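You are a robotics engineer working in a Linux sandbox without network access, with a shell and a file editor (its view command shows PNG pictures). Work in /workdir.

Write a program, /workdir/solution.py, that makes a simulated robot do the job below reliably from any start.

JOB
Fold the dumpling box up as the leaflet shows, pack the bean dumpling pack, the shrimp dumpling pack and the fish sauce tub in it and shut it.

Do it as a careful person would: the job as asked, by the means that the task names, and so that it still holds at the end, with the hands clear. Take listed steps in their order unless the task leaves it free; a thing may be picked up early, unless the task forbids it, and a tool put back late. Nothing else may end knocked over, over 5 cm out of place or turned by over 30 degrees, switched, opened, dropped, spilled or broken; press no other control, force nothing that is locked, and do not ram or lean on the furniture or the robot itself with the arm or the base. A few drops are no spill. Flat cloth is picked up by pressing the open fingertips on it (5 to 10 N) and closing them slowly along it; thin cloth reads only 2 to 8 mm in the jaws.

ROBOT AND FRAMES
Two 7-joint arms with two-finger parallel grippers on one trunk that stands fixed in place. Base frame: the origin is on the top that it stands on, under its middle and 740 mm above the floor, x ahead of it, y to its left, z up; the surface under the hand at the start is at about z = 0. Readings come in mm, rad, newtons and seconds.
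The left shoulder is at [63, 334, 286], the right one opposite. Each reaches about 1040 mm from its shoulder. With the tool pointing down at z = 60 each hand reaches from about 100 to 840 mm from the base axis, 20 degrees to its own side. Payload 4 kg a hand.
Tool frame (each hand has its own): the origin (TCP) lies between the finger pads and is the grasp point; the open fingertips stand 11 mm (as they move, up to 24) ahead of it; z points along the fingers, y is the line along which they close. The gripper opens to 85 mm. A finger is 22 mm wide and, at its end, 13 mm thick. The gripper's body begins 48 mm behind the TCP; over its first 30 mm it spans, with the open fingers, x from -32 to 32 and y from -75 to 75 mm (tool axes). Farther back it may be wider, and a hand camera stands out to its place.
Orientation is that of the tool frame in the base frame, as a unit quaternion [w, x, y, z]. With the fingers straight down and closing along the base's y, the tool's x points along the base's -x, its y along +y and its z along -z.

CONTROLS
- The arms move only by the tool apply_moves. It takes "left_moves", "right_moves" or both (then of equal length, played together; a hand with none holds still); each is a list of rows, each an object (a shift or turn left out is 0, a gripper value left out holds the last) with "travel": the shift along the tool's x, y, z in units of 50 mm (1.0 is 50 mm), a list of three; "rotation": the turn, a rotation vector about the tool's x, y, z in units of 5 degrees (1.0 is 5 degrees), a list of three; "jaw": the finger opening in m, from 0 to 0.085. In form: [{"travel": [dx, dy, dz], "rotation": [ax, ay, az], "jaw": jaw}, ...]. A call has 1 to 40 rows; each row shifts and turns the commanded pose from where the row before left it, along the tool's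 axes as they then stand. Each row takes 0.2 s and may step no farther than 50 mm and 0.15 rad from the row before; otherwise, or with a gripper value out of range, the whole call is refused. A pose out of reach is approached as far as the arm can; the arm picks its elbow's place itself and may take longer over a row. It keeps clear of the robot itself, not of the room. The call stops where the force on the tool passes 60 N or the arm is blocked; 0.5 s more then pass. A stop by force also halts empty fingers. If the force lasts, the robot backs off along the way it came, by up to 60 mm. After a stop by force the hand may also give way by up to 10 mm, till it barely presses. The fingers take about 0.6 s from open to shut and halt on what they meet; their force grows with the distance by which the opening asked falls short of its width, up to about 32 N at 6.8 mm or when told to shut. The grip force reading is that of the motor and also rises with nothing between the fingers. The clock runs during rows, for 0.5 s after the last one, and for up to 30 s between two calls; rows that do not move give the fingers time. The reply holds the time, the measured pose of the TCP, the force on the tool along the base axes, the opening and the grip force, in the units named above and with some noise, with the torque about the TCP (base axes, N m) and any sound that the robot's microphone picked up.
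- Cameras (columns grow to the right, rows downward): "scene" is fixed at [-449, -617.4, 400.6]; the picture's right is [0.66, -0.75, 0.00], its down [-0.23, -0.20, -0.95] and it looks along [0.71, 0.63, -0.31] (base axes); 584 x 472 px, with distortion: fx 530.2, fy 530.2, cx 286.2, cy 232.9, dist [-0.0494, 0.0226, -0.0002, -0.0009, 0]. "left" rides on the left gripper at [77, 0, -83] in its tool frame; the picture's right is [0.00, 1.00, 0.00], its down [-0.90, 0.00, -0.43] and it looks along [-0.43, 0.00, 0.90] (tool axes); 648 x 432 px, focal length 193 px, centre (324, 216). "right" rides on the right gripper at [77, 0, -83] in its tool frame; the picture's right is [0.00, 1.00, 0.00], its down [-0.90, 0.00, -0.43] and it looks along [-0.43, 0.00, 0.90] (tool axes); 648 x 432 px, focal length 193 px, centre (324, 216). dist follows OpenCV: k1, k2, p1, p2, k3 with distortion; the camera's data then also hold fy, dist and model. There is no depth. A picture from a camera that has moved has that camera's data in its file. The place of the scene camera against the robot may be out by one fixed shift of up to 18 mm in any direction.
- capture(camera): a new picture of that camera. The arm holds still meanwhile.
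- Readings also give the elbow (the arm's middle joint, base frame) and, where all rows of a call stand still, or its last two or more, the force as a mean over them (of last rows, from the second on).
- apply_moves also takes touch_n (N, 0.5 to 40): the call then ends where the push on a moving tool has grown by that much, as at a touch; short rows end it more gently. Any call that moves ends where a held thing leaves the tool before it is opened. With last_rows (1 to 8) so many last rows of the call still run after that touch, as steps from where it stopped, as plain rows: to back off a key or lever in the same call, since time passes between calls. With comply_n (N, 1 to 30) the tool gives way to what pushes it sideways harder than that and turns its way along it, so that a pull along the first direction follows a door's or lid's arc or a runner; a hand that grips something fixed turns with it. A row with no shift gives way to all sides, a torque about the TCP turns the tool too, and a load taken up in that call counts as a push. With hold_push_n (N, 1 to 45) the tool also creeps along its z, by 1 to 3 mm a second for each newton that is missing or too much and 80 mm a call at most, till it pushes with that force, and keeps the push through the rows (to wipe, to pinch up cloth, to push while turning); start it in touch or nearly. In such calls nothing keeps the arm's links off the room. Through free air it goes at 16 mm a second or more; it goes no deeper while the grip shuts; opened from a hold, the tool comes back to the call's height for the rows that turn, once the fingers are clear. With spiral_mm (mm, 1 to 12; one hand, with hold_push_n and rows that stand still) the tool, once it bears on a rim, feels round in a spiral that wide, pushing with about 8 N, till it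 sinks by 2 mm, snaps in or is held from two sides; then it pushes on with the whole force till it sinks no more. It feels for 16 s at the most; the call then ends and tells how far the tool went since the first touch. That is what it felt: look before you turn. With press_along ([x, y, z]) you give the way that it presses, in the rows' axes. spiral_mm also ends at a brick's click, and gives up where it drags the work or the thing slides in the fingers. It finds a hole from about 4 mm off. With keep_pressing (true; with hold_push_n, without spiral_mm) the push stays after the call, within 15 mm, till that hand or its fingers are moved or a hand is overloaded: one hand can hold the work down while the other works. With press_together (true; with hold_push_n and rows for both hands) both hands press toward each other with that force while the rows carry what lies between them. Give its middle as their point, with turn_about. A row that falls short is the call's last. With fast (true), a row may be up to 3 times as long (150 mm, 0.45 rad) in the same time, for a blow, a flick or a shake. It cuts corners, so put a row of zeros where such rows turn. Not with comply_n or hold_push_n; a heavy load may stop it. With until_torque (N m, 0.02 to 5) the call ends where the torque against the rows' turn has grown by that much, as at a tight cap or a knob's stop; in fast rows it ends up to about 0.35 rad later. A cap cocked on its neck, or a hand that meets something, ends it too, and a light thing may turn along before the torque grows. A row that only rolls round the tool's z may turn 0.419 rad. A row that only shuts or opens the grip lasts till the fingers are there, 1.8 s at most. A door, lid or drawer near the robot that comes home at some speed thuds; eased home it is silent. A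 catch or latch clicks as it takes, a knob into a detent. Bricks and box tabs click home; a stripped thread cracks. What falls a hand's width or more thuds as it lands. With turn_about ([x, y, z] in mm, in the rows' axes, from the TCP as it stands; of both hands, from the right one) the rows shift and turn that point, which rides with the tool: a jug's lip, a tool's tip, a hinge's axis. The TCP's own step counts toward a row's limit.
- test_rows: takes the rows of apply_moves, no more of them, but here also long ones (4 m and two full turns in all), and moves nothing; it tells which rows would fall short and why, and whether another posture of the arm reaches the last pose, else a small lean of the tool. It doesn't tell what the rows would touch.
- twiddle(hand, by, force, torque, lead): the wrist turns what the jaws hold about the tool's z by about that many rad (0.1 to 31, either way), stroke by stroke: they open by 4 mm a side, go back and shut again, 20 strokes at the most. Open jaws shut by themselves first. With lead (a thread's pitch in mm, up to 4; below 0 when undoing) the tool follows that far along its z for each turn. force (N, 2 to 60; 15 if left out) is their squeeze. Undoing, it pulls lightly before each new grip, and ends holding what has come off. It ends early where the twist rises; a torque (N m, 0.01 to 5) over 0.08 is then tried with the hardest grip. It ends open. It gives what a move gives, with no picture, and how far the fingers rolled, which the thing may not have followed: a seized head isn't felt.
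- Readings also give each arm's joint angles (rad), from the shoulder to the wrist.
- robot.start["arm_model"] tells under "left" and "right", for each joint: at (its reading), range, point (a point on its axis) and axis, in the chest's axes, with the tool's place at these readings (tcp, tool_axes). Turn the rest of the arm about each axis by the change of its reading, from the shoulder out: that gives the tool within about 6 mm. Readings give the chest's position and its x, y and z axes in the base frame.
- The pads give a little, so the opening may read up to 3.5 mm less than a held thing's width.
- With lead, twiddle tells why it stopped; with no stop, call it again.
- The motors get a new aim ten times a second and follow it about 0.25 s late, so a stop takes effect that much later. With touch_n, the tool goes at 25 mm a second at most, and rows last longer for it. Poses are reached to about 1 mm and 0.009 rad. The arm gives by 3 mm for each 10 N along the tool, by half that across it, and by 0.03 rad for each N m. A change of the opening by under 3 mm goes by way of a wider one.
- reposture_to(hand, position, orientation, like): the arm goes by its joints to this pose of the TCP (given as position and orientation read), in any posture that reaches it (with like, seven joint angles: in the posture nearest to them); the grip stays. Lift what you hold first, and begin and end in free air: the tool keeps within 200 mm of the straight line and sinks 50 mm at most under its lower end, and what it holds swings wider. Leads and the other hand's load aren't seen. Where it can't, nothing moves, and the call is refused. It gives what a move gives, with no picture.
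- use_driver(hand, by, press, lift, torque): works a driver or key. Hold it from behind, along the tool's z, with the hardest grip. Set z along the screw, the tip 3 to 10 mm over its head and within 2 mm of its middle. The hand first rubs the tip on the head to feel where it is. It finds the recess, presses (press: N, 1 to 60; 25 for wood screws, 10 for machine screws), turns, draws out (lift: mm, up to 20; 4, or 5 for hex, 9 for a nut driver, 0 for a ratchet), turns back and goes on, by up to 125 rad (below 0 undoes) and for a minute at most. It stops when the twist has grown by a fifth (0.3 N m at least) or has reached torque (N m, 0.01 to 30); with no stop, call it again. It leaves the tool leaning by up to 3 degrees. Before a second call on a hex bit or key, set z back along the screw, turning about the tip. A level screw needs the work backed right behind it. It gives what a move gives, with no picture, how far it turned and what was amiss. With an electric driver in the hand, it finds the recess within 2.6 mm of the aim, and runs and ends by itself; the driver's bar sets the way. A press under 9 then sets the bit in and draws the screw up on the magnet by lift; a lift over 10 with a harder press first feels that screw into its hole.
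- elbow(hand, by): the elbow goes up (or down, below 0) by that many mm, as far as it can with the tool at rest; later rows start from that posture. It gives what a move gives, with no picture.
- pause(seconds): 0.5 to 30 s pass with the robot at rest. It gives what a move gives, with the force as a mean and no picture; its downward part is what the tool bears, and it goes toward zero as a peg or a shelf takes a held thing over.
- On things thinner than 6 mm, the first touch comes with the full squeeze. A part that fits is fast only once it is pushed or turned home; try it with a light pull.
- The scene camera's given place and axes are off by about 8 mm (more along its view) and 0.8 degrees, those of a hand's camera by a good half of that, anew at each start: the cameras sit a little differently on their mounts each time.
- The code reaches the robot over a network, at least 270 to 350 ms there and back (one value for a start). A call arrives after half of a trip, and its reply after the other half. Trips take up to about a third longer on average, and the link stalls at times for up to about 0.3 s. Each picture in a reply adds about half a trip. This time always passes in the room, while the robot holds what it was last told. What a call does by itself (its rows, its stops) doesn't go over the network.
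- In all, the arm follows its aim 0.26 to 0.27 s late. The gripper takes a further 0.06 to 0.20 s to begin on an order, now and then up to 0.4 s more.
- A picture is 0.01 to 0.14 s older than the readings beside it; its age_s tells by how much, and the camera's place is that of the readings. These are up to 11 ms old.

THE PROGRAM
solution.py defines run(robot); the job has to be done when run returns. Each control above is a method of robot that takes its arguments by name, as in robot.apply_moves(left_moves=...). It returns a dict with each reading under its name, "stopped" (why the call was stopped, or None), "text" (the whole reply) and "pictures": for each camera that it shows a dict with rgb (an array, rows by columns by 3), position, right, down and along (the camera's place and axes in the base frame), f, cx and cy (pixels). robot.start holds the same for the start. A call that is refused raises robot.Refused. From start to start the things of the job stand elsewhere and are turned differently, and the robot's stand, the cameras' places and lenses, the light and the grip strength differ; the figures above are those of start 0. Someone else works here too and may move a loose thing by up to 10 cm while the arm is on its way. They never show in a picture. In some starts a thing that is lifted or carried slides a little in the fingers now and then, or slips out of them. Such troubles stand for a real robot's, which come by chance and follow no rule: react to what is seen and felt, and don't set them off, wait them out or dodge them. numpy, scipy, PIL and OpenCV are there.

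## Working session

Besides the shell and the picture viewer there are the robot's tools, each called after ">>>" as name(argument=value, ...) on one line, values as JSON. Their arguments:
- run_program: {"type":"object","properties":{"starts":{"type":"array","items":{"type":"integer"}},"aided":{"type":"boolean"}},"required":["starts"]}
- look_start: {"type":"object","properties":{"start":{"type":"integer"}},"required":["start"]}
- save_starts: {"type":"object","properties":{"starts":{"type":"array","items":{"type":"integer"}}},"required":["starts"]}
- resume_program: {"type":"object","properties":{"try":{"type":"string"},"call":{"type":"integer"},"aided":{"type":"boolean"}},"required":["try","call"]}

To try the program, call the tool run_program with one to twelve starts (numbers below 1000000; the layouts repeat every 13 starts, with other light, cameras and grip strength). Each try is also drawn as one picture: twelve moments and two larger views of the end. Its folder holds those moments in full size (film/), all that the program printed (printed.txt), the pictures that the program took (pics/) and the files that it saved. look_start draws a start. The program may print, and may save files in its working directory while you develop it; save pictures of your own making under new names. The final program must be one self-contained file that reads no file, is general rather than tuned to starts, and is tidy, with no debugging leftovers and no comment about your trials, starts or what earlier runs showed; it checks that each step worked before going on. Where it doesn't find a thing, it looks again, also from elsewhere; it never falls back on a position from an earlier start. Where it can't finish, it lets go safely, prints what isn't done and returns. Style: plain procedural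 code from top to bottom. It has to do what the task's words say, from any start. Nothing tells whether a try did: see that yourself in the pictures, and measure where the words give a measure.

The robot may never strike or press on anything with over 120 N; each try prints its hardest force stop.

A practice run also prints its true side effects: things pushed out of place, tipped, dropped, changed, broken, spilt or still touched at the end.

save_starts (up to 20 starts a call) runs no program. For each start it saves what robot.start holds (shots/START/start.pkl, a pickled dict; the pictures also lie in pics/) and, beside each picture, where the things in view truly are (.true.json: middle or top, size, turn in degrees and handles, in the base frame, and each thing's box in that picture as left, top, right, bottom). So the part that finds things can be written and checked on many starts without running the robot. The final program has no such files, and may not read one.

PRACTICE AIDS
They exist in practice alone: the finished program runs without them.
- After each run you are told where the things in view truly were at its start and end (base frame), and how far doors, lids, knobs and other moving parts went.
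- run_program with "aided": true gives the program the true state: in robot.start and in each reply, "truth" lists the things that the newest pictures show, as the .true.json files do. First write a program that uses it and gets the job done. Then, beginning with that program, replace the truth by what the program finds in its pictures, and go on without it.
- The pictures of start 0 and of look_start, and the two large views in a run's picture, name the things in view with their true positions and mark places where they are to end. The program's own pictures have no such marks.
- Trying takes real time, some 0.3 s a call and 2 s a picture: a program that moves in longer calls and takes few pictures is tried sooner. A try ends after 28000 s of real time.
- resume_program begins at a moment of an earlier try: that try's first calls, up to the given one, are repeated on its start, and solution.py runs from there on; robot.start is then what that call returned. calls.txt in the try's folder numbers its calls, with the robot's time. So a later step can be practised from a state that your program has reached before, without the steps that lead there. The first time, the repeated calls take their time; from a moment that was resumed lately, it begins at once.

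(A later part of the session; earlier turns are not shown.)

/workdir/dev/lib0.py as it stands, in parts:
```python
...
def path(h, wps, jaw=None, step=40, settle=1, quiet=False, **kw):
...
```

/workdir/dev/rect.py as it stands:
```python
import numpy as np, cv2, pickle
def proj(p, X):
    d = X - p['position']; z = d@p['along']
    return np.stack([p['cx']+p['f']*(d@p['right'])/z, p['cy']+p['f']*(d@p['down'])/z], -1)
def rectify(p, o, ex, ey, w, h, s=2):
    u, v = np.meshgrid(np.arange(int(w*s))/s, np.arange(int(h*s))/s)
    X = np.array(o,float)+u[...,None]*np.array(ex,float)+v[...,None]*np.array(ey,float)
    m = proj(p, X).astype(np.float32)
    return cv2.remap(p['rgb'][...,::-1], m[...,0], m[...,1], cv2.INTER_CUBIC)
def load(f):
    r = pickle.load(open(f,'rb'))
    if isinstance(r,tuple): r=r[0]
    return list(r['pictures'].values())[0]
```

>>> run_program(starts=[0], aided=true)

```text
start 0: the program ran to its end; ended at 50 s after 27 calls; force stops 0; side effects: order box is still touched; picture: runs/004_start0/film.png
truly, at the start (base frame, mm): dumpling box middle [168.0, 161.0, 1.0], turned -90.0 degrees; bean dumpling pack middle [183.0, -280.0, 9.0], turned 75.0 degrees; dumpling box inside top [172.0, 161.0, 2.0], turned -90.0 degrees; shrimp dumpling pack middle [122.0, -185.0, 9.0], turned 179.0 degrees; fish sauce tub middle [15.0, -201.0, 9.0], turned -102.0 degrees; dumpling box right lid wing middle [342.0, 58.0, 1.0], turned to 0.0 degrees (shut 90.0, open 0.0); leaflet middle [394.0, -228.0, 133.0], turned -89.0 degrees; dumpling box right back ear middle [254.0, 54.0, 1.0], turned to 0.0 degrees (shut 90.0, open 0.0); dumpling box lid middle [341.0, 161.0, 1.0], turned to -0.0 degrees (shut 90.0, open 0.0); dumpling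 box tuck flap middle [425.0, 162.0, 1.0], turned to -0.0 degrees (shut 90.0, open 0.0); dumpling box back wall middle [255.0, 161.0, 1.0], turned to -0.0 degrees (shut 90.0, open 0.0); dumpling box right outer wall middle [168.0, 41.0, 1.0], turned to -0.0 degrees (shut 90.0, open 0.0); dumpling box right wall top middle [168.0, 4.0, 1.0], turned to 0.0 degrees (shut 90.0, open 0.0); dumpling box right inner wall middle [168.0, -31.0, 1.0], turned to 0.0 degrees (shut 90.0, open 0.0); dumpling box left lid wing middle [342.0, 264.0, 1.0], turned to 0.0 degrees (shut 90.0, open 0.0); dumpling box left back ear middle [253.0, 268.0, 1.0], turned to 0.0 degrees (shut 90.0, open 0.0)
truly, at the end (base frame, mm): dumpling box middle [168.0, 160.0, 1.0], turned -90.0 degrees; bean dumpling pack middle [183.0, -280.0, 9.0], turned 75.0 degrees; dumpling box inside top [172.0, 160.0, 2.0], turned -90.0 degrees; shrimp dumpling pack middle [122.0, -185.0, 9.0], turned 179.0 degrees; fish sauce tub middle [15.0, -201.0, 9.0], turned -102.0 degrees; dumpling box right wall top middle [168.0, 4.0, 1.0], turned to 0.0 degrees (shut 90.0, open 0.0); dumpling box right inner wall middle [169.0, -32.0, 1.0], turned to -0.0 degrees (shut 90.0, open 0.0); dumpling box right outer wall middle [168.0, 40.0, 1.0], turned to 0.0 degrees (shut 90.0, open 0.0); dumpling box back wall middle [255.0, 161.0, 1.0], turned to 0.0 degrees (shut 90.0, open 0.0); dumpling box right back ear middle [254.0, 54.0, 1.0], turned to 0.0 degrees (shut 90.0, open 0.0); dumpling box right front ear middle [82.0, 53.0, 1.0], turned to 0.0 degrees (shut 90.0, open 0.0); dumpling box front wall middle [81.0, 160.0, 1.0], turned to -0.0 degrees (shut 90.0, open 0.0); dumpling box lid middle [342.0, 161.0, 1.0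], turned to -0.0 degrees (shut 90.0, open 0.0); dumpling box right lid wing middle [343.0, 58.0, 1.0], turned to 0.0 degrees (shut 90.0, open 0.0); dumpling box left back ear middle [253.0, 268.0, 1.0], turned to 0.0 degrees (shut 90.0, open 0.0); dumpling box left outer wall middle [167.0, 280.0, 1.0], turned to 0.0 degrees (shut 90.0, open 0.0)
truly, parts that move: dumpling box right lid wing turns from 90 (shut) to 0 (open) degrees: 0 at the start, 0 to 0 on the way, 0 at the end; dumpling box right back ear turns from 90 (shut) to 0 (open) degrees: 0 at the start, 0 to 0 on the way, 0 at the end; dumpling box lid turns from 90 (shut) to 0 (open) degrees: -0 at the start, -0 to -0 on the way, -0 at the end; dumpling box tuck flap turns from 90 (shut) to 0 (open) degrees: -0 at the start, -0 to -0 on the way, -0 at the end; dumpling box back wall turns from 90 (shut) to 0 (open) degrees: -0 at the start, -0 to -0 on the way, 0 at the end; dumpling box right outer wall turns from 90 (shut) to 0 (open) degrees: -0 at the start, -0 to -0 on the way, 0 at the end; dumpling box right wall top turns from 90 (shut) to 0 (open) degrees: 0 at the start, 0 to 0 on the way, 0 at the end; dumpling box right inner wall turns from 90 (shut) to 0 (open) degrees: 0 at the start, 0 to 0 on the way, -0 at the end
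[297.7  28.1  71.2] F [-0.2, -0.4, 0.5] gap 85.6 None t 15.1 []
    {} [([168.0, 161.0, 1.0], -90.0, 0)]
go [300.  30.  70.] r [300.7  29.5  69.5] F [0.5, 0.7, 0.0] gap 0.2 None t 17.5 []
    {} [([168.0, 161.0, 1.0], -90.0, 0)]
go [300. 220. 200.] l [299.5 218.9 201. ] F [-0.4, 0.2, 0.3] gap 0.2 None t 21.5 []
go [168. -40.  70.] r [169.2 -41.2  71.5] F [-0.7, 0.2, -0.1] gap 85.4 None t 24.9 []
go [200. 120.  40.] l [199.7 122.9  38.5] F [-0.4, -0.5, -0.3] gap 0.2 None t 27.3 []
go [200. 120.  15.] l [200.6 119.7  26.1] F [-0.3, -0.3, 0.3] gap 0.2 stopped in row 6 (left hand): the force on the tool changed by as much as was asked; the commanded pose now lies on the row's line, as far along as the tool got t 29.3 ["stopped in row 6 (left hand): the force on the tool changed by as much as was asked; the commanded pose now lies on the row's line, as far along as the tool got"]
go [200.6 119.7  26.1] l [200.7 119.6  25.8] F [-0.8, 1.6, 12.5] gap 0.2 None t 31.6 []
go [168. -28.  25.] r [166.6 -28.8  25.1] F [0.1, 1.0, -0.2] gap 85.4 None t 33.1 []
go [168. -28.   5.] r [168.6 -27.2  12.7] F [0.8, 0.4, 0.9] gap 85.4 stopped in row 9 (right hand): the force on the tool changed by as much as was asked; the commanded pose now lies on the row's line, as far along as the tool got t 35.8 ["stopped in row 9 (right hand): the force on the tool changed by as much as was asked; the commanded pose now lies on the row's line, as far along as the tool got"]
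go [168.6 -27.2  13. ] r [168.5 -27.2  12.7] F [0.6, 0.2, 0.7] gap 85.4 None t 37.1 []
go [168.6 -17.2  13. ] r [168.4 -21.2  12.5] F [-0.2, -0.5, 2.3] gap 85.4 stopped in row 10 (right hand): the force on the tool changed by as much as was asked; the commanded pose now lies on the row's line, as far along as the tool got t 39.9 ["stopped in row 10 (right hand): the force on the tool changed by as much as was asked; the commanded pose now lies on the row's line, as far along as the tool got"]
    {} [([168.0, 160.0, 1.0], -90.0, 0)]
go [168.4 -20.7  17.5] r [169.1 -21.6  16.5] F [-0.6, -0.3, 1.0] gap 85.4 None t 42.6 []
    {} [([168.0, 160.0, 1.0], -90.0, 0)]
go [168.4 -19.2  27.5] r [168.6 -18.7  27.2] F [0.3, -0.6, -0.8] gap 85.4 None t 45.4 []
    {} [([168.0, 160.0, 1.0], -90.0, 0)]
go [168.4 -13.2  42.5] r [168.7 -12.3  43.6] F [0.2, -0.1, 0.1] gap 85.4 None t 48.8 []
    {} [([168.0, 160.0, 1.0], -90.0, 0)]
    {} [([168.0, 160.0, 1.0], -90.0, 0)]
 l [200.8 119.5  25.8] F [-0.5, 1.9, 12.0] gap 0.2 None t 48.8 []
```

```bash
cd /workdir; head -20 runs/004_start0/printed.txt | cut -c1-400; cat > dev/m.py <<'E'
import sys; sys.path.insert(0,'/workdir/dev')
from rect import *
import glob
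d=glob.glob('/workdir/runs/%03d_*'%int(sys.argv[1]))[0]
names=sys.argv[2].split(',')
ims=[]
for n in names:
    im=load(f'{d}/{n}.pkl')['rgb'][...,::-1].copy()
    im=cv2.resize(im,(648,432)) if im.shape[0]==432 else np.pad(cv2.resize(im,(534,432)),((0,0),(0,114),(0,0)))
    im=(255*(im/255.)**0.7).astype(np.uint8)
    cv2.putText(im,n,(5,22),0,0.8,(0,0,255),2); ims.append(im)
c=3 if len(ims) not in (1,2,4) else min(2,len(ims))
while len(ims)%c: ims.append(ims[0]*0)
cv2.imwrite('/workdir/tmp/a.png',np.vstack([np.hstack(ims[i:i+c]) for i in range(0,len(ims),c)]))
E
python3 dev/m.py 4 a,b,c,d,f,g
```

```text
go [300. 160. 200.] l [299.1 161.1 198.7] F [0.1, -0.3, -0.1] gap 85.2 None t 1.7 []
 l [300.  161.2 198.5] F [-0.5, -0.5, 0.4] gap 85.2 None t 2.8 []
 l [299.9 161.2 198.5] F [0.2, -0.4, 0.3] gap 85.2 None t 3.8 []
go [ 200. -100.  200.] r [199.7 -97.1 199.3] F [0.1, 0.0, -0.3] gap 85.6 None t 7.0 []
left hand would fall short: row 13, 14, 15, 16, 17, 18, 19, 20 (row 13: joint 4 at its end (1 is at the shoulder); short by 9.0 mm and 0.087 rad; no clear posture reaches the last pose from here; it does with the tool turned by [0.0, 0.122, -0.227] rad about the base axes)
go [300. 160. 120.] l [300.4 159.  121.8] F [0.1, -0.9, -0.5] gap 85.2 None t 11.4 []
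go [300.  30.  70.] r [297.7  28.1  71.2] F [-0.2, -0.4, 0.5] gap 85.6 None t 15.1 []
    {} [([168.0, 161.0, 1.0], -90.0, 0)]
go [300.  30.  70.] r [300.7  29.5  69.5] F [0.5, 0.7, 0.0] gap 0.2 None t 17.5 []
    {} [([168.0, 161.0, 1.0], -90.0, 0)]
go [300. 220. 200.] l [299.5 218.9 201. ] F [-0.4, 0.2, 0.3] gap 0.2 None t 21.5 []
go [168. -40.  70.] r [169.2 -41.2  71.5] F [-0.7, 0.2, -0.1] gap 85.4 None t 24.9 []
go [200. 120.  40.] l [199.7 122.9  38.5] F [-0.4, -0.5, -0.3] gap 0.2 None t 27.3 []
go [200. 120.  15.] l [200.6 119.7  26.1] F [-0.3, -0.3, 0.3] gap 0.2 stopped in row 6 (left hand): the force on the tool changed by as much as was asked; the commanded pose now lies on the row's line, as far along as the tool got t 29.3 ["stopped in row 6 (left hand): the force on the tool changed by as much as was asked; the commanded pose now lies on the row's line, as far along as the tool got
go [200.6 119.7  26.1] l [200.7 119.6  25.8] F [-0.8, 1.6, 12.5] gap 0.2 None t 31.6 []
go [168. -28.  25.] r [166.6 -28.8  25.1] F [0.1, 1.0, -0.2] gap 85.4 None t 33.1 []
go [168. -28.   5.] r [168.6 -27.2  12.7] F [0.8, 0.4, 0.9] gap 85.4 stopped in row 9 (right hand): the force on the tool changed by as much as was asked; the commanded pose now lies on the row's line, as far along as the tool got t 35.8 ["stopped in row 9 (right hand): the force on the tool changed by as much as was asked; the commanded pose now lies on the row's line, as far along as the tool go
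go [168.6 -27.2  13. ] r [168.5 -27.2  12.7] F [0.6, 0.2, 0.7] gap 85.4 None t 37.1 []
go [168.6 -17.2  13. ] r [168.4 -21.2  12.5] F [-0.2, -0.5, 2.3] gap 85.4 stopped in row 10 (right hand): the force on the tool changed by as much as was asked; the commanded pose now lies on the row's line, as far along as the tool got t 39.9 ["stopped in row 10 (right hand): the force on the tool changed by as much as was asked; the commanded pose now lies on the row's line, as far along as the 
    {} [([168.0, 160.0, 1.0], -90.0, 0)]
```

View /workdir/tmp/a.png

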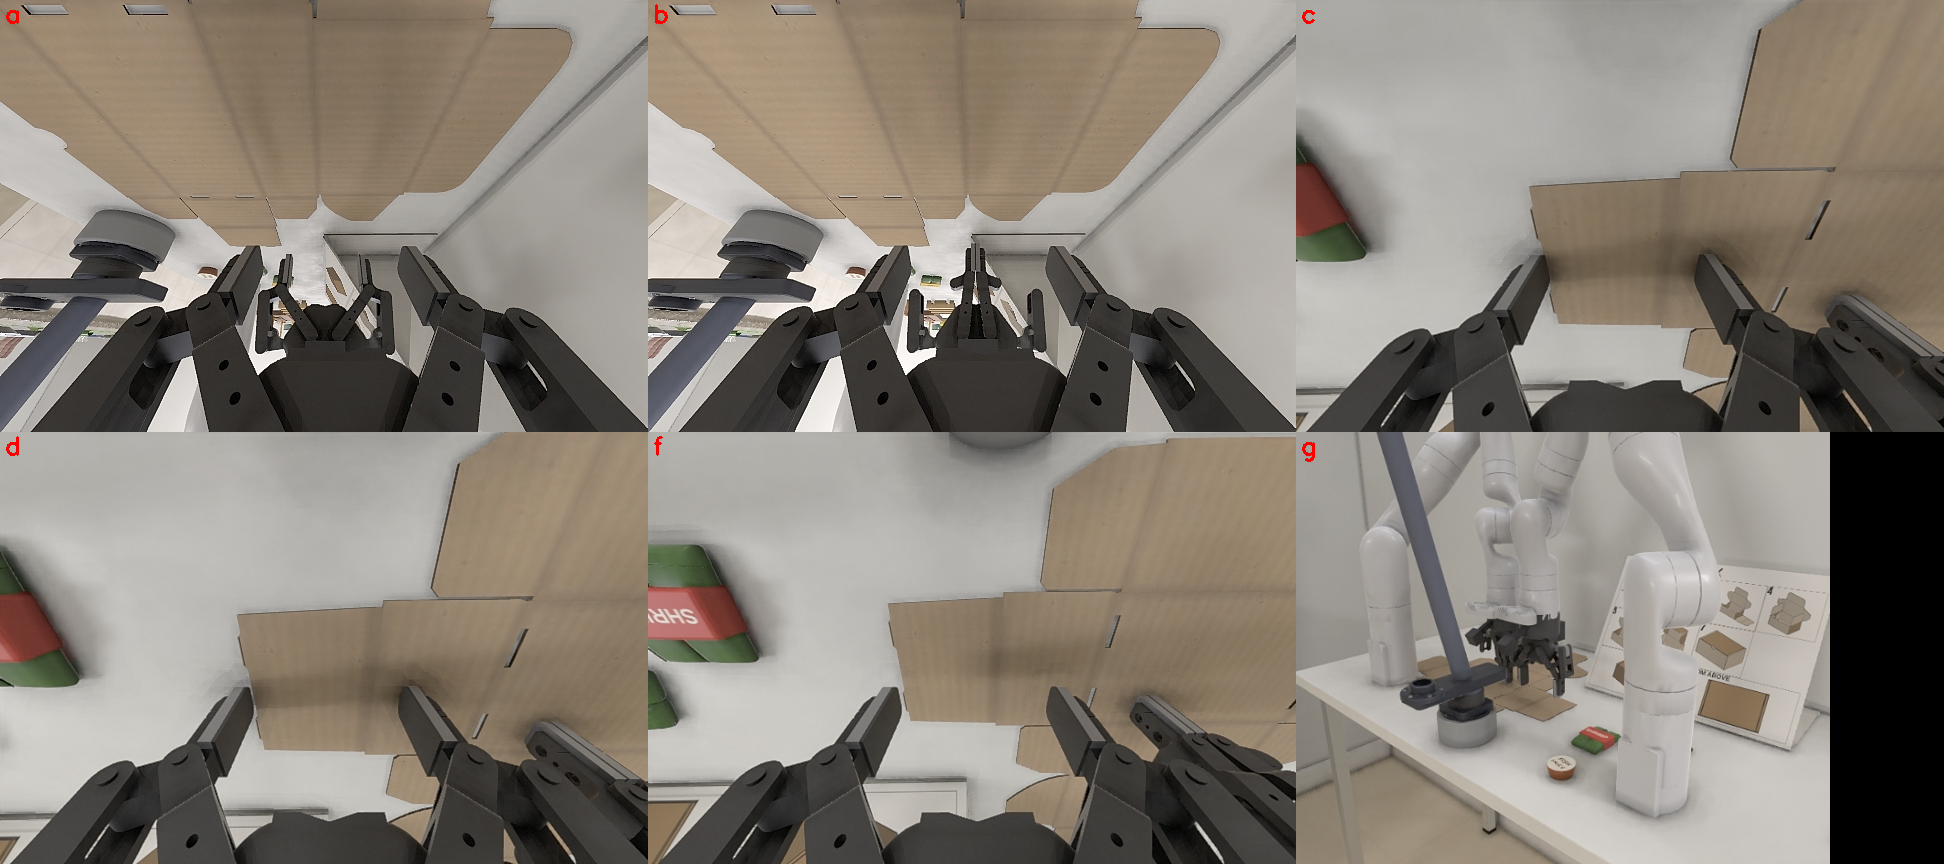

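```bash
cd /workdir; cat > dev/lib0.py <<'E'
import numpy as np, cv2, pickle
from scipy.spatial.transform import Rotation as Rot
np.set_printoptions(precision=1, suppress=True, linewidth=170)
S = {}; CMD = {}
A=lambda *a: np.array(a,float)
def rot(axis, deg):
    a = np.array(axis, float); return Rot.from_rotvec(a/np.linalg.norm(a)*np.radians(deg)).as_matrix()
RX=lambda d: rot([1,0,0],d)
RY=lambda d: rot([0,1,0],d)
RZ=lambda d: rot([0,0,1],d)
DOWN = np.diag([-1.0, 1.0, -1.0])
def pose_of(r, h):
    q = r[h+'_orientation']
    return np.array(r[h+'_position'], float), Rot.from_quat([q[1], q[2], q[3], q[0]]).as_matrix()
def init(robot):
    S['robot'] = robot; S['r'] = robot.start; S['n'] = 0
    if 'left_position' not in robot.start: S['r'] = robot.pause(seconds=0.5)
    for h in ('left','right'): CMD[h]=pose(h)
def pose(h): return pose_of(S['r'], h)
def rows_to(p, R, p2, R2, n, jaw=None):
    rows = []
    w = Rot.from_matrix(R.T@R2).as_rotvec()/n
    for i in range(n):
        Ri = R@Rot.from_rotvec(w*i).as_matrix()
        row = {'travel': list(map(float, Ri.T@(p2-p)/n/50)), 'rotation': list(map(float, np.degrees(w)/5))}
        if jaw is not None: row['jaw'] = jaw/1000
        rows.append(row)
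    return rows
def show(h, tag=''):
    r=S['r']; pp, RR = pose(h)
    print(tag, h[0], pp, 'e',pp-CMD[h][0], np.degrees(Rot.from_matrix(RR@CMD[h][1].T).as_rotvec()), 'F', r[h+'_wrist_force'], 'g', r[h+'_finger_gap'], 't', r['clock'], [l[:90] for l in r['text'].split('\n') if not l.startswith(('left_','right_','chest','clock','left joints','right joints'))] or '')
def path(h, wps, jaw=None, step=40, settle=1, quiet=False, **kw):
    p, R = CMD[h]; rows=[]
    for p2,R2 in wps:
        p2 = np.array(p2, float)
        if R2 is None: R2 = R
        n = int(max(1, np.ceil(np.linalg.norm(p2-p)/step), np.ceil(Rot.from_matrix(R.T@R2).magnitude()/0.14)))
        rows += rows_to(p, R, p2, R2, n, jaw); p,R=p2,R2
    rows += [{}]*settle
    CMD[h]=(p,R)
    for i in range(0, len(rows), 40):
        r = S['robot'].apply_moves(**{h+'_moves': rows[i:i+40]}, **kw); S['r'] = r
        if r['stopped'] or 'hold_push_n' in kw:
            CMD[h]=(pose(h)[0],R if Rot.from_matrix(R.T@pose(h)[1]).magnitude()<0.03 else pose(h)[1]); break
    if not quiet: show(h)
    return r
def go(h, p2, R2=None, **kw): return path(h, [(p2,R2)], **kw)
def by(h, d, **kw): return go(h, CMD[h][0]+np.array(d,float), **kw)
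def snap(cam, name=None):
    r = S['robot'].capture(camera=cam)
    if name: pickle.dump((r,S['r']), open(name+'.pkl', 'wb'))
    if 'truth' in r:
        print('   ', name, {t['name'][13:] : t['now'] for t in r['truth'] if abs(t.get('now',0))>0.5}, [(t['centre'],t['yaw'],t['tilt']) for t in r['truth'] if t['name']=='dumpling box'])
    return r
E
cat dev/lib0.py > solution.py; cat >> solution.py <<'E'
def trial(n,R,jaw,y0,z0):
    print('---',n)
    go('right',[168,y0,z0+25],R,jaw=jaw,settle=3)
    go('right',[168,y0,z0-5],R,step=2,touch_n=2)
    by('right',[0,0,0.3])
    by('right',[0,25,0],step=1,touch_n=4)
    by('right',[0,1,0],settle=3)
    by('right',[0,0.5,5],step=1,settle=3); snap('right',n+'1')
    by('right',[0,1.5,10],step=2,settle=3); snap('right',n+'2')
    by('right',[0,6,15],step=2,settle=3); snap('right',n+'3')
    by('right',[0,-30,10]); snap('right',n+'4')
def run(robot):
    init(robot)
    go('left',[220,160,40],RZ(0)@DOWN,jaw=0)
    go('left',[210,160,15],step=3,touch_n=3)
    by('left',[0,0,0],settle=6,hold_push_n=15,keep_pressing=True)
    go('right',[168,-80,150],DOWN)
    trial('a',RX(2)@DOWN,85,-32,11)
    trial('b',RZ(90)@DOWN,20,-88,24)
    trial('c',DOWN,0,-85,24)
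E
```

```text
(no output)
```

>>> run_program(starts=[0], aided=true)

```text
start 0: the program ran to its end; ended at 93 s after 43 calls; force stops 0; side effects: order box is still touched; picture: runs/005_start0/film.png
truly, at the start (base frame, mm): dumpling box middle [168.0, 161.0, 1.0], turned -90.0 degrees; bean dumpling pack middle [183.0, -280.0, 9.0], turned 75.0 degrees; dumpling box inside top [172.0, 161.0, 2.0], turned -90.0 degrees; shrimp dumpling pack middle [122.0, -185.0, 9.0], turned 179.0 degrees; fish sauce tub middle [15.0, -201.0, 9.0], turned -102.0 degrees; dumpling box right lid wing middle [342.0, 58.0, 1.0], turned to 0.0 degrees (shut 90.0, open 0.0); leaflet middle [394.0, -228.0, 133.0], turned -89.0 degrees; dumpling box right back ear middle [254.0, 54.0, 1.0], turned to 0.0 degrees (shut 90.0, open 0.0); dumpling box lid middle [341.0, 161.0, 1.0], turned to -0.0 degrees (shut 90.0, open 0.0); dumpling box tuck flap middle [425.0, 162.0, 1.0], turned to -0.0 degrees (shut 90.0, open 0.0); dumpling box back wall middle [255.0, 161.0, 1.0], turned to -0.0 degrees (shut 90.0, open 0.0); dumpling box right outer wall middle [168.0, 41.0, 1.0], turned to -0.0 degrees (shut 90.0, open 0.0); dumpling box right wall top middle [168.0, 4.0, 1.0], turned to 0.0 degrees (shut 90.0, open 0.0); dumpling box right inner wall middle [168.0, -31.0, 1.0], turned to 0.0 degrees (shut 90.0, open 0.0); dumpling box left lid wing middle [342.0, 264.0, 1.0], turned to 0.0 degrees (shut 90.0, open 0.0); dumpling box left back ear middle [253.0, 268.0, 1.0], turned to 0.0 degrees (shut 90.0, open 0.0)
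truly, at the end (base frame, mm): dumpling box middle [171.0, 172.0, 1.0], turned -90.0 degrees; bean dumpling pack middle [183.0, -280.0, 9.0], turned 75.0 degrees; dumpling box inside top [175.0, 172.0, 2.0], turned -90.0 degrees; shrimp dumpling pack middle [122.0, -185.0, 9.0], turned 179.0 degrees; fish sauce tub middle [15.0, -201.0, 9.0], turned -102.0 degrees; dumpling box back wall middle [258.0, 171.0, 1.0], turned to -0.0 degrees (shut 90.0, open 0.0); dumpling box right inner wall middle [169.0, -20.0, 1.0], turned to -0.0 degrees (shut 90.0, open 0.0); dumpling box right back ear middle [256.0, 64.0, 1.0], turned to 0.0 degrees (shut 90.0, open 0.0); dumpling box right outer wall middle [170.0, 52.0, 1.0], turned to -0.0 degrees (shut 90.0, open 0.0); dumpling box lid middle [345.0, 171.0, 1.0], turned to 0.0 degrees (shut 90.0, open 0.0); dumpling box right wall top middle [170.0, 16.0, 1.0], turned to 0.0 degrees (shut 90.0, open 0.0); dumpling box left back ear middle [257.0, 278.0, 1.0], turned to 0.0 degrees (shut 90.0, open 0.0); dumpling box front wall middle [84.0, 173.0, 1.0], turned to 0.0 degrees (shut 90.0, open 0.0); dumpling box left outer wall middle [172.0, 292.0, 1.0], turned to -0.0 degrees (shut 90.0, open 0.0); dumpling box right lid wing middle [344.0, 68.0, 1.0], turned to 0.0 degrees (shut 90.0, open 0.0); dumpling box right front ear middle [84.0, 66.0, 1.0], turned to 0.0 degrees (shut 90.0, open 0.0)
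truly, parts that move: dumpling box right lid wing turns from 90 (shut) to 0 (open) degrees: 0 at the start, 0 to 0 on the way, 0 at the end; dumpling box right back ear turns from 90 (shut) to 0 (open) degrees: 0 at the start, 0 to 0 on the way, 0 at the end; dumpling box lid turns from 90 (shut) to 0 (open) degrees: -0 at the start, -0 to -0 on the way, 0 at the end; dumpling box tuck flap turns from 90 (shut) to 0 (open) degrees: -0 at the start, -0 to -0 on the way, -0 at the end; dumpling box back wall turns from 90 (shut) to 0 (open) degrees: -0 at the start, -0 to -0 on the way, -0 at the end; dumpling box right outer wall turns from 90 (shut) to 0 (open) degrees: -0 at the start, -0 to -0 on the way, -0 at the end; dumpling box right wall top turns from 90 (shut) to 0 (open) degrees: 0 at the start, 0 to 0 on the way, 0 at the end; dumpling box right inner wall turns from 90 (shut) to 0 (open) degrees: 0 at the start, 0 to 0 on the way, -0 at the end
 b1 {} [([171.0, 172.0, 1.0], -90.0, 0)]
 r [168.1 -62.5  40.6] e [ 0.4 -1.1 -0.6] [-0.4 -0.1  0. ] F [-0.2, 1.1, 0.0] g 19.8 t 61.4 ['hardest press of base, trunk or arm so far: 145 N', 'stops so far: 1']
    b2 {} [([171.0, 172.0, 1.0], -90.0, 0)]
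 r [168.2 -55.6  56.4] e [ 0.5 -0.2  0.2] [-0.4 -0.1  0. ] F [-0.3, 0.3, 0.2] g 19.8 t 65.2 ['hardest press of base, trunk or arm so far: 145 N', 'stops so far: 1']
    b3 {} [([171.0, 172.0, 1.0], -90.0, 0)]
 r [166.2 -86.1  65. ] e [-1.5 -0.7 -1.2] [-0.3 -0.2  0. ] F [0.4, -0.6, -0.4] g 19.8 t 66.9 ['hardest press of base, trunk or arm so far: 145 N', 'stops so far: 1']
    b4 {} [([171.0, 172.0, 1.0], -90.0, 0)]
--- c
 r [167.8 -84.8  48.7] e [-0.2  0.2 -0.3] [-0.6  0.1  0.1] F [0.5, 0.4, 0.0] g 0.0 t 71.3 ['hardest press of base, trunk or arm so far: 145 N', 'stops so far: 1']
 r [168.2 -86.1  24. ] e [0. 0. 0.] [-0.6  0.1  0.1] F [0.4, 0.5, -0.3] g 0.0 t 75.1 ['hardest press of base, trunk or arm so far: 145 N', 'stops so far: 1', 'stopped in row 15 (right hand): the force on the tool changed by as much as was asked; the']
 r [168.3 -86.2  24. ] e [ 0.1 -0.1 -0.3] [-0.6  0.1  0.1] F [-0.2, -0.1, 0.2] g 0.0 t 76.3 ['hardest press of base, trunk or arm so far: 145 N', 'stops so far: 1']
 r [167.5 -75.5  23.9] e [0. 0. 0.] [-0.6  0.1  0.1] F [0.4, 0.4, -0.5] g 0.0 t 79.8 ['hardest press of base, trunk or arm so far: 145 N', 'stops so far: 1', 'stopped in row 13 (right hand): the force on the tool changed by as much as was asked; the']
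 r [167.5 -75.4  23.9] e [ 0.  -0.9  0. ] [-0.6  0.1  0.1] F [0.0, -0.3, 0.2] g 0.0 t 81.4 ['hardest press of base, trunk or arm so far: 145 N', 'stops so far: 1']
 r [167.7 -73.9  27.6] e [ 0.2  0.1 -1.3] [-0.6  0.1  0.1] F [-0.6, 0.4, 0.8] g 0.0 t 84.1 ['hardest press of base, trunk or arm so far: 145 N', 'stops so far: 1']
    c1 {} [([171.0, 172.0, 1.0], -90.0, 0)]
 r [168.3 -72.6  38.9] e [ 0.8 -0.1  0. ] [-0.6  0.1  0.1] F [0.4, -0.6, 0.1] g 0.0 t 87.2 ['hardest press of base, trunk or arm so far: 145 N', 'stops so far: 1']
    c2 {} [([171.0, 172.0, 1.0], -90.0, 0)]
 r [167.6 -65.7  54.5] e [0.1 0.8 0.6] [-0.6  0.1  0.1] F [-0.3, 0.1, 0.1] g 0.0 t 91.0 ['hardest press of base, trunk or arm so far: 145 N', 'stops so far: 1']
    c3 {} [([171.0, 172.0, 1.0], -90.0, 0)]
 r [166.3 -95.7  65.3] e [-1.2  0.8  1.4] [-0.6  0.1  0.1] F [0.4, 0.9, -0.2] g 0.0 t 92.8 ['hardest press of base, trunk or arm so far: 145 N', 'stops so far: 1']
    c4 {} [([171.0, 172.0, 1.0], -90.0, 0)]
```

```bash
cd /workdir; head -22 runs/005_start0/printed.txt | cut -c1-200
```

```text
 l [220.8 158.5  37.5] e [ 0.8 -1.5 -2.5] [0. 0. 0.] F [0.1, -0.3, -0.1] g 0.0 t 2.6 
 l [214.2 158.7  25.9] e [0. 0. 0.] [ 0.  -0.1 -0.1] F [-0.7, 0.6, 0.1] g 0.0 t 5.4 ['stopped in row 6 (left hand): the force on the tool changed by as much as was asked; the c']
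 l [214.4 159.4  25.8] e [0. 0. 0.] [ 0.2 -0.2 -0.1] F [-0.5, 0.9, 17.0] g 0.0 t 7.7 
 r [ 281.3 -208.9  265.4] e [0. 0. 0.] [-0.5 -0.1 -0.1] F [0.3, 0.5, 0.5] g 85.6 t 10.4 ['the left upper arm leant on something, up to 146 N', 'hardest press of base, trunk or arm so far: 145 N', 'sto
--- a
 r [168.8 -31.6  33.6] e [ 0.8  0.4 -2.4] [-0.7  0.   0. ] F [-0.7, 0.1, 0.2] g 85.6 t 15.6 ['hardest press of base, trunk or arm so far: 145 N', 'stops so far: 1']
 r [168.1 -34.6  11.8] e [0. 0. 0.] [-0.9  0.  -0.1] F [-0.2, -0.7, 1.3] g 85.6 t 19.1 ['hardest press of base, trunk or arm so far: 145 N', 'stops so far: 1', 'stopped in row 13 (right hand): the for
 r [168.1 -34.6  11.8] e [ 0.   0.  -0.3] [-0.7  0.   0. ] F [-0.5, -0.5, 0.4] g 85.6 t 20.4 ['hardest press of base, trunk or arm so far: 145 N', 'stops so far: 1']
 r [168.9 -14.9  13.5] e [0. 0. 0.] [-1.1  0.1  0. ] F [-0.3, 0.9, 0.7] g 85.6 t 25.9 ['hardest press of base, trunk or arm so far: 145 N', 'stops so far: 1', 'stopped in row 23 (right hand): the forc
 r [169.3 -14.5  13.7] e [ 0.4 -0.6  0.2] [-0.6  0.1 -0.1] F [-0.7, -1.6, 3.5] g 85.6 t 27.5 ['hardest press of base, trunk or arm so far: 145 N', 'stops so far: 1']
 r [168.8 -13.6  18.5] e [-0.1 -0.2  0. ] [-0.3  0.   0. ] F [-0.8, -0.6, 0.4] g 85.6 t 30.2 ['hardest press of base, trunk or arm so far: 145 N', 'stops so far: 1']
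    a1 {} [([170.0, 166.0, 1.0], -90.0, 0)]
 r [168.7 -10.9  27. ] e [-0.2  1.  -1.5] [-0.3  0.   0. ] F [-0.4, 0.0, -0.2] g 85.6 t 33.4 ['hardest press of base, trunk or arm so far: 145 N', 'stops so far: 1']
    a2 {} [([170.0, 166.0, 1.0], -90.0, 0)]
 r [169.   -4.8  42.5] e [ 0.1  1.1 -1. ] [-0.3  0.   0. ] F [-0.2, -0.5, 0.3] g 85.6 t 37.1 ['hardest press of base, trunk or arm so far: 145 N', 'stops so far: 1']
    a3 {} [([170.0, 166.0, 1.0], -90.0, 0)]
 r [167.3 -34.8  52.2] e [-1.6  1.1 -1.3] [-0.3  0.   0. ] F [-0.8, -0.2, 0.1] g 85.6 t 38.9 ['hardest press of base, trunk or arm so far: 145 N', 'stops so far: 1']
    a4 {} [([170.0, 166.0, 1.0], -90.0, 0)]
--- b
 r [167.  -88.1  49.9] e [-1.  -0.1  0.9] [-0.4 -0.1  0. ] F [0.8, -0.5, 0.1] g 19.8 t 43.3 ['hardest press of base, trunk or arm so far: 145 N', 'stops so far: 1']
 r [166.6 -87.9  24.1] e [0. 0. 0.] [-0.3 -0.2  0. ] F [-0.3, 0.9, 0.6] g 19.8 t 46.8 ['hardest press of base, trunk or arm so far: 145 N', 'stops so far: 1', 'stopped in row 13 (right hand): the forc
 r [167.8 -86.6  25.2] e [1.2 1.3 0.8] [-0.4 -0.1  0. ] F [-0.7, -0.3, 0.3] g 19.8 t 48.1 ['hardest press of base, trunk or arm so far: 145 N', 'stops so far: 1']
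```

View /workdir/runs/005_start0/film.png

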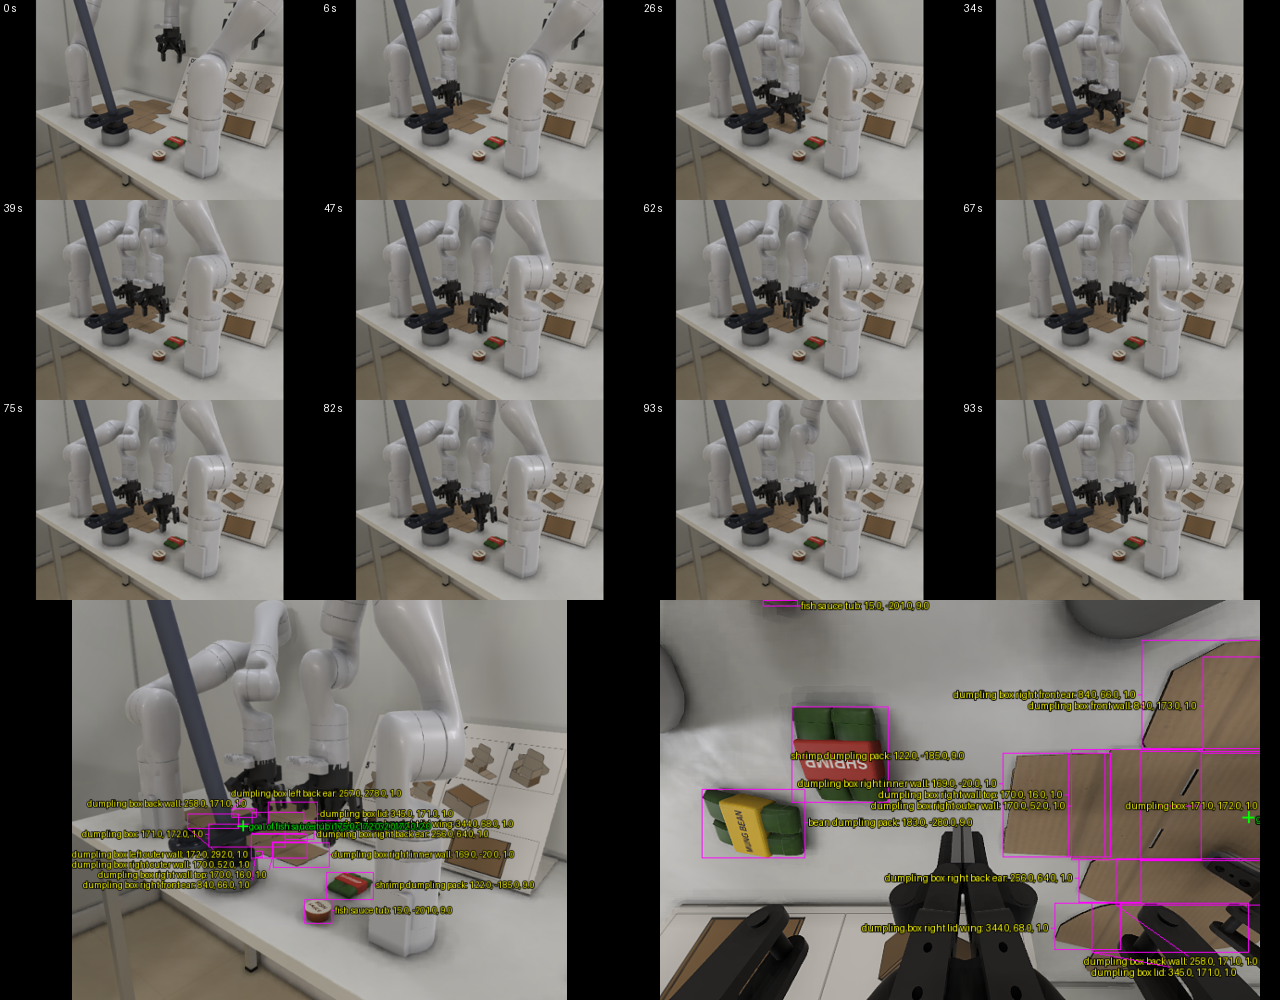

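```bash
cd /workdir; sed -n 23,27p runs/005_start0/printed.txt | cut -c1-120;  python3 -c "
import pickle
print(pickle.load(open('runs/005_start0/a1.pkl','rb'))[1]['text'])
print(pickle.load(open('runs/004_start0/c.pkl','rb'))[1]['text'])"; sed -n 4p runs/005_start0/printed.txt
```

```text
 r [167.7 -64.4  26.2] e [0. 0. 0.] [-0.4 -0.1  0. ] F [-0.1, 0.0, 0.6] g 19.8 t 53.9 ['hardest press of base, trunk or 
 r [167.7 -64.4  26. ] e [ 0.  -1.  -0.2] [-0.2 -0.1  0. ] F [0.1, 0.3, 2.0] g 19.8 t 55.6 ['hardest press of base, trun
 r [168.1 -63.2  31. ] e [ 0.4 -0.3 -0.2] [-0.4 -0.1  0. ] F [0.0, -0.1, -0.4] g 19.8 t 58.2 ['hardest press of base, tr
    b1 {} [([171.0, 172.0, 1.0], -90.0, 0)]
 r [168.1 -62.5  40.6] e [ 0.4 -1.1 -0.6] [-0.4 -0.1  0. ] F [-0.2, 1.1, 0.0] g 19.8 t 61.4 ['hardest press of base, tru
clock: 30.2
left_position: [220.6, 157.6, 26.2]
left_orientation: [0.011, 0.004, 1.0, 0.002]
left_wrist_force: [0.0, 0.5, 0.5]
left_mean force: [0.21, -0.25, -0.13]
left_wrist_torque: [-0.02, -0.01, 0.0]
left_finger_gap: 0.0
left_grasp_force: 23.1
left_joint angles: [0.028, 1.105, -1.354, 2.522, 1.464, 1.091, 0.675]
left_elbow: [431.7, 329.5, 478.3]
right_position: [168.8, -13.6, 18.5]
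right_orientation: [0.0, 0.0, 1.0, 0.015]
right_wrist_force: [-0.8, -0.6, 0.4]
right_mean force: [-0.1, 0.06, 0.3]
right_wrist_torque: [0.01, -0.01, 0.02]
right_finger_gap: 85.6
right_grasp_force: 0.1
right_joint angles: [1.311, 0.611, 0.113, 2.262, -0.3, 0.257, 2.213]
right_elbow: [128.6, -95.4, 629.3]
right joints allow a turn about the tool's z of: [3.491, -2.443]
chest position: [-0.1, -0.2, 285.6]
chest axes: [[1.0, 0.0, 0.0], [0.0, 1.0, 0.0], [0.0, 0.0, 1.0]]
hardest press of base, trunk or arm so far: 145 N
stops so far: 1
clock: 39.9
left_position: [200.7, 119.6, 25.8]
left_orientation: [0.0, 0.0, 1.0, 0.001]
left_wrist_force: [-1.4, 2.7, 12.7]
left_still pressing with: 12
left_wrist_torque: [0.03, 0.06, 0.03]
left_finger_gap: 0.2
left_grasp_force: 22.1
left_joint angles: [0.51, 0.648, -0.637, 2.464, 1.239, 0.389, 0.883]
left_elbow: [282.3, 214.3, 621.3]
right_position: [168.4, -21.2, 12.5]
right_orientation: [0.0, 0.004, 1.0, 0.002]
right_wrist_force: [-0.2, -0.5, 2.3]
right_wrist_torque: [0.14, -0.02, -0.03]
right_finger_gap: 85.4
right_grasp_force: 0.3
right_joint angles: [1.031, 0.653, -0.265, 2.251, 0.572, 0.297, 1.339]
right_elbow: [194.5, -115.9, 621.0]
right joints allow a turn about the tool's z of: [5.411, -2.443]
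chest position: [-0.1, -0.2, 285.6]
chest axes: [[1.0, 0.0, 0.0001], [0.0, 1.0, 0.0001], [-0.0001, -0.0001, 1.0]]
stopped in row 10 (right hand): the force on the tool changed by as much as was asked; the commanded pose now lies on the row's line, as far along as the tool got
 r [ 281.3 -208.9  265.4] e [0. 0. 0.] [-0.5 -0.1 -0.1] F [0.3, 0.5, 0.5] g 85.6 t 10.4 ['the left upper arm leant on something, up to 146 N', 'hardest press of base, trunk or arm so far: 145 N', 'stops so far: 1', 'stopped in row 5 (left hand): the arm was blocked (upper arm on something outside); the co']
```

```bash
cd /workdir; cat > dev/kin.py <<'E'
import numpy as np, pickle
from scipy.spatial.transform import Rotation as Rot
_st=pickle.load(open('/workdir/shots/0/start.pkl','rb'))
MODEL=_st['arm_model']; CH=np.array([0,0,285.7])
def fk(h,q):
    m=MODEL[h]; R=np.eye(3); t=np.zeros(3); pts=[]; axs=[]
    for i in range(7):
        a=np.array(m['axis'][i]); a/=np.linalg.norm(a); p=np.array(m['point'][i])
        pts.append(R@p+t+CH); axs.append(R@a)
        Ri=Rot.from_rotvec(a*(q[i]-m['at'][i])).as_matrix()
        t=R@(p-Ri@p)+t; R=R@Ri
    return R@np.array(m['tcp'])+t+CH, R@np.array(m['tool_axes']).T, np.array(pts), np.array(axs)
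def ik(h,p,R,q0=None,up=True):
    q=np.array(q0 if q0 is not None else {'left':[0.6,0.3,0,1.7,0,1.1,2.2],'right':[1.0,-0.3,0,1.7,0,1.1,0.6]}[h],float)
    if q0 is None and h=='right': q=np.array([1.2,0.4,0,2.0,0,0.7,2.0])
    for it in range(200):
        pp,RR,pts,axs=fk(h,q)
        e=np.r_[(p-pp)/300,Rot.from_matrix(R@RR.T).as_rotvec()]
        J=np.vstack([np.cross(axs,pp-pts).T/300,axs.T])
        if up: J=np.vstack([J,[0,0,.3,0,0,0,0]]); e=np.r_[e,-.3*q[2]]
        d=J.T@np.linalg.solve(J@J.T+1e-4*np.eye(len(e)),e)
        q+=d*min(1,0.3/np.abs(d).max()+1e-9)
        if np.abs(e).max()<1e-5: break
    return q,np.abs(e).max(),pts
E
python3 - <<'E'
import sys; sys.path.insert(0,'/workdir/dev')
from kin import *; from lib0 import *
np.set_printoptions(precision=2)
print(fk('left',[0.028, 1.105, -1.354, 2.522, 1.464, 1.091, 0.675])[0:3])
print(fk('right',[1.311, 0.611, 0.113, 2.262, -0.3, 0.257, 2.213])[0:3])
for h,p,R in [('left',A(200,120,26),DOWN),('left',A(200,160,26),RY(20)@DOWN),('left',A(200,120,26),RY(15)@DOWN),('left',A(250,100,26),DOWN),('right',A(168,-30,12),DOWN),('right',A(168,160,12),DOWN),('right',A(50,160,12),DOWN),('right',A(168,350,12),DOWN)]:
    q,e,pts=ik(h,p,R); print(h,p,q,e,pts[3],pts[5])
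E
```

```text
(array([220.65, 157.37,  26.41]), array([[-1.  ,  0.01,  0.02],
       [ 0.01,  1.  ,  0.  ],
       [-0.02,  0.  , -1.  ]]), array([[ 60.  , 330.  , 157.4 ],
       [ 60.09, 335.38, 285.7 ],
       [248.26, 336.55, 380.21],
       [433.25, 329.92, 480.32],
       [287.32, 214.41, 386.42],
       [214.46, 156.46, 335.85],
       [217.74, 157.01, 168.38]]))
(array([168.24, -14.2 ,  17.96]), array([[-1.  , -0.  , -0.  ],
       [-0.  ,  1.  ,  0.03],
       [ 0.  ,  0.03, -1.  ]]), array([[  60.  , -330.  ,  157.4 ],
       [  65.21, -331.37,  285.7 ],
       [ 102.36, -216.32,  458.05],
       [ 127.45,  -97.49,  629.97],
       [ 152.93,  -47.27,  429.19],
       [ 168.77,  -22.83,  327.34],
       [ 168.43,  -18.12,  160.01]]))
left [200. 120.  26.] [ 0.98  0.54 -0.    2.49 -0.    0.12  2.16] 1.9121049695188403e-07 [184.56 154.94 647.55] [200.16 120.18 335.5 ]
left [200. 160.  26.] [ 0.6   0.63  0.    2.35 -0.42  0.5   2.94] 7.885473330818885e-07 [266.37 195.15 626.75] [305.85 160.23 316.84]
left [200. 120.  26.] [ 0.76  0.6   0.    2.33 -0.43  0.44  2.8 ] 1.7871831940278744e-06 [236.99 169.98 632.34] [280.13 120.23 324.95]
left [250. 100.  26.] [ 0.88  0.56 -0.    2.34 -0.    0.23  2.27] 2.610292264648706e-07 [208.33 160.51 641.18] [250.15 100.19 335.5 ]
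right [168. -30.  12.] [ 1.22  0.62 -0.    2.28  0.    0.23  1.92] 2.5630107170973034e-08 [ 149.37 -100.9   627.25] [168.22 -30.04 321.5 ]
right [168. 160.  12.] [ 1.35  0.83 -0.    1.66  0.    0.66  1.79] 8.759602110330888e-09 [132.82 -28.77 570.46] [168.22 159.98 321.5 ]
right [ 50. 160.  12.] [1.59 0.81 0.   1.7  0.   0.63 1.55] 7.577948036896487e-07 [ 60.06 -24.9  575.61] [ 50.22 160.03 321.5 ]
right [168. 350.  12.] [1.41 1.21 0.   0.72 0.   1.21 1.73] 6.4074100568708065e-06 [128.01  58.56 432.45] [168.22 349.99 321.5 ]
```

```bash
cd /workdir; python3 - <<'E'
import re
s=open('dev/lib0.py').read()
s=s.replace("'t', r['clock'], [l[:90]","'t', r['clock'], np.round(r[h+'_joint angles'],2).tolist() if tag else '', [l[:50]").replace("'left joints','right joints')","'left joints','right joints','hardest','stops so')")
open('dev/lib0.py','w').write(s)
E
cat dev/lib0.py > solution.py; cat >> solution.py <<'E'
def trial(n,R,jaw,y0,z0):
    print('---',n)
    go('right',[168,y0,z0+15],R,jaw=jaw,settle=3,quiet=True)
    go('right',[168,y0,z0-5],R,step=2,touch_n=2,quiet=True)
    by('right',[0,0,-0.3],quiet=True)
    by('right',[0,25,0],step=1,touch_n=5)
    by('right',[0,2,0],settle=3)
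    by('right',[0,0.5,5],step=1,settle=3); snap('right',n+'1')
    by('right',[0,1.5,10],step=2,settle=3); snap('right',n+'2')
    by('right',[0,6,15],step=2,settle=3); snap('right',n+'3')
    by('right',[0,-30,10],quiet=True); snap('right',n+'4'); show('left','q')
def run(robot):
    init(robot)
    go('left',[200,140,40],RY(20)@DOWN,jaw=0)
    go('left',[200,140,15],step=3,touch_n=3)
    by('left',[0,0,-5],settle=3); show('left','q')
    go('right',[168,-80,150],DOWN); show('left','q')
    trial('a',RX(2)@DOWN,85,-32,11)
    trial('b',RZ(90)@DOWN,20,-88,24)
    trial('c',DOWN,0,-85,24)
E
```

```text
(no output)
```

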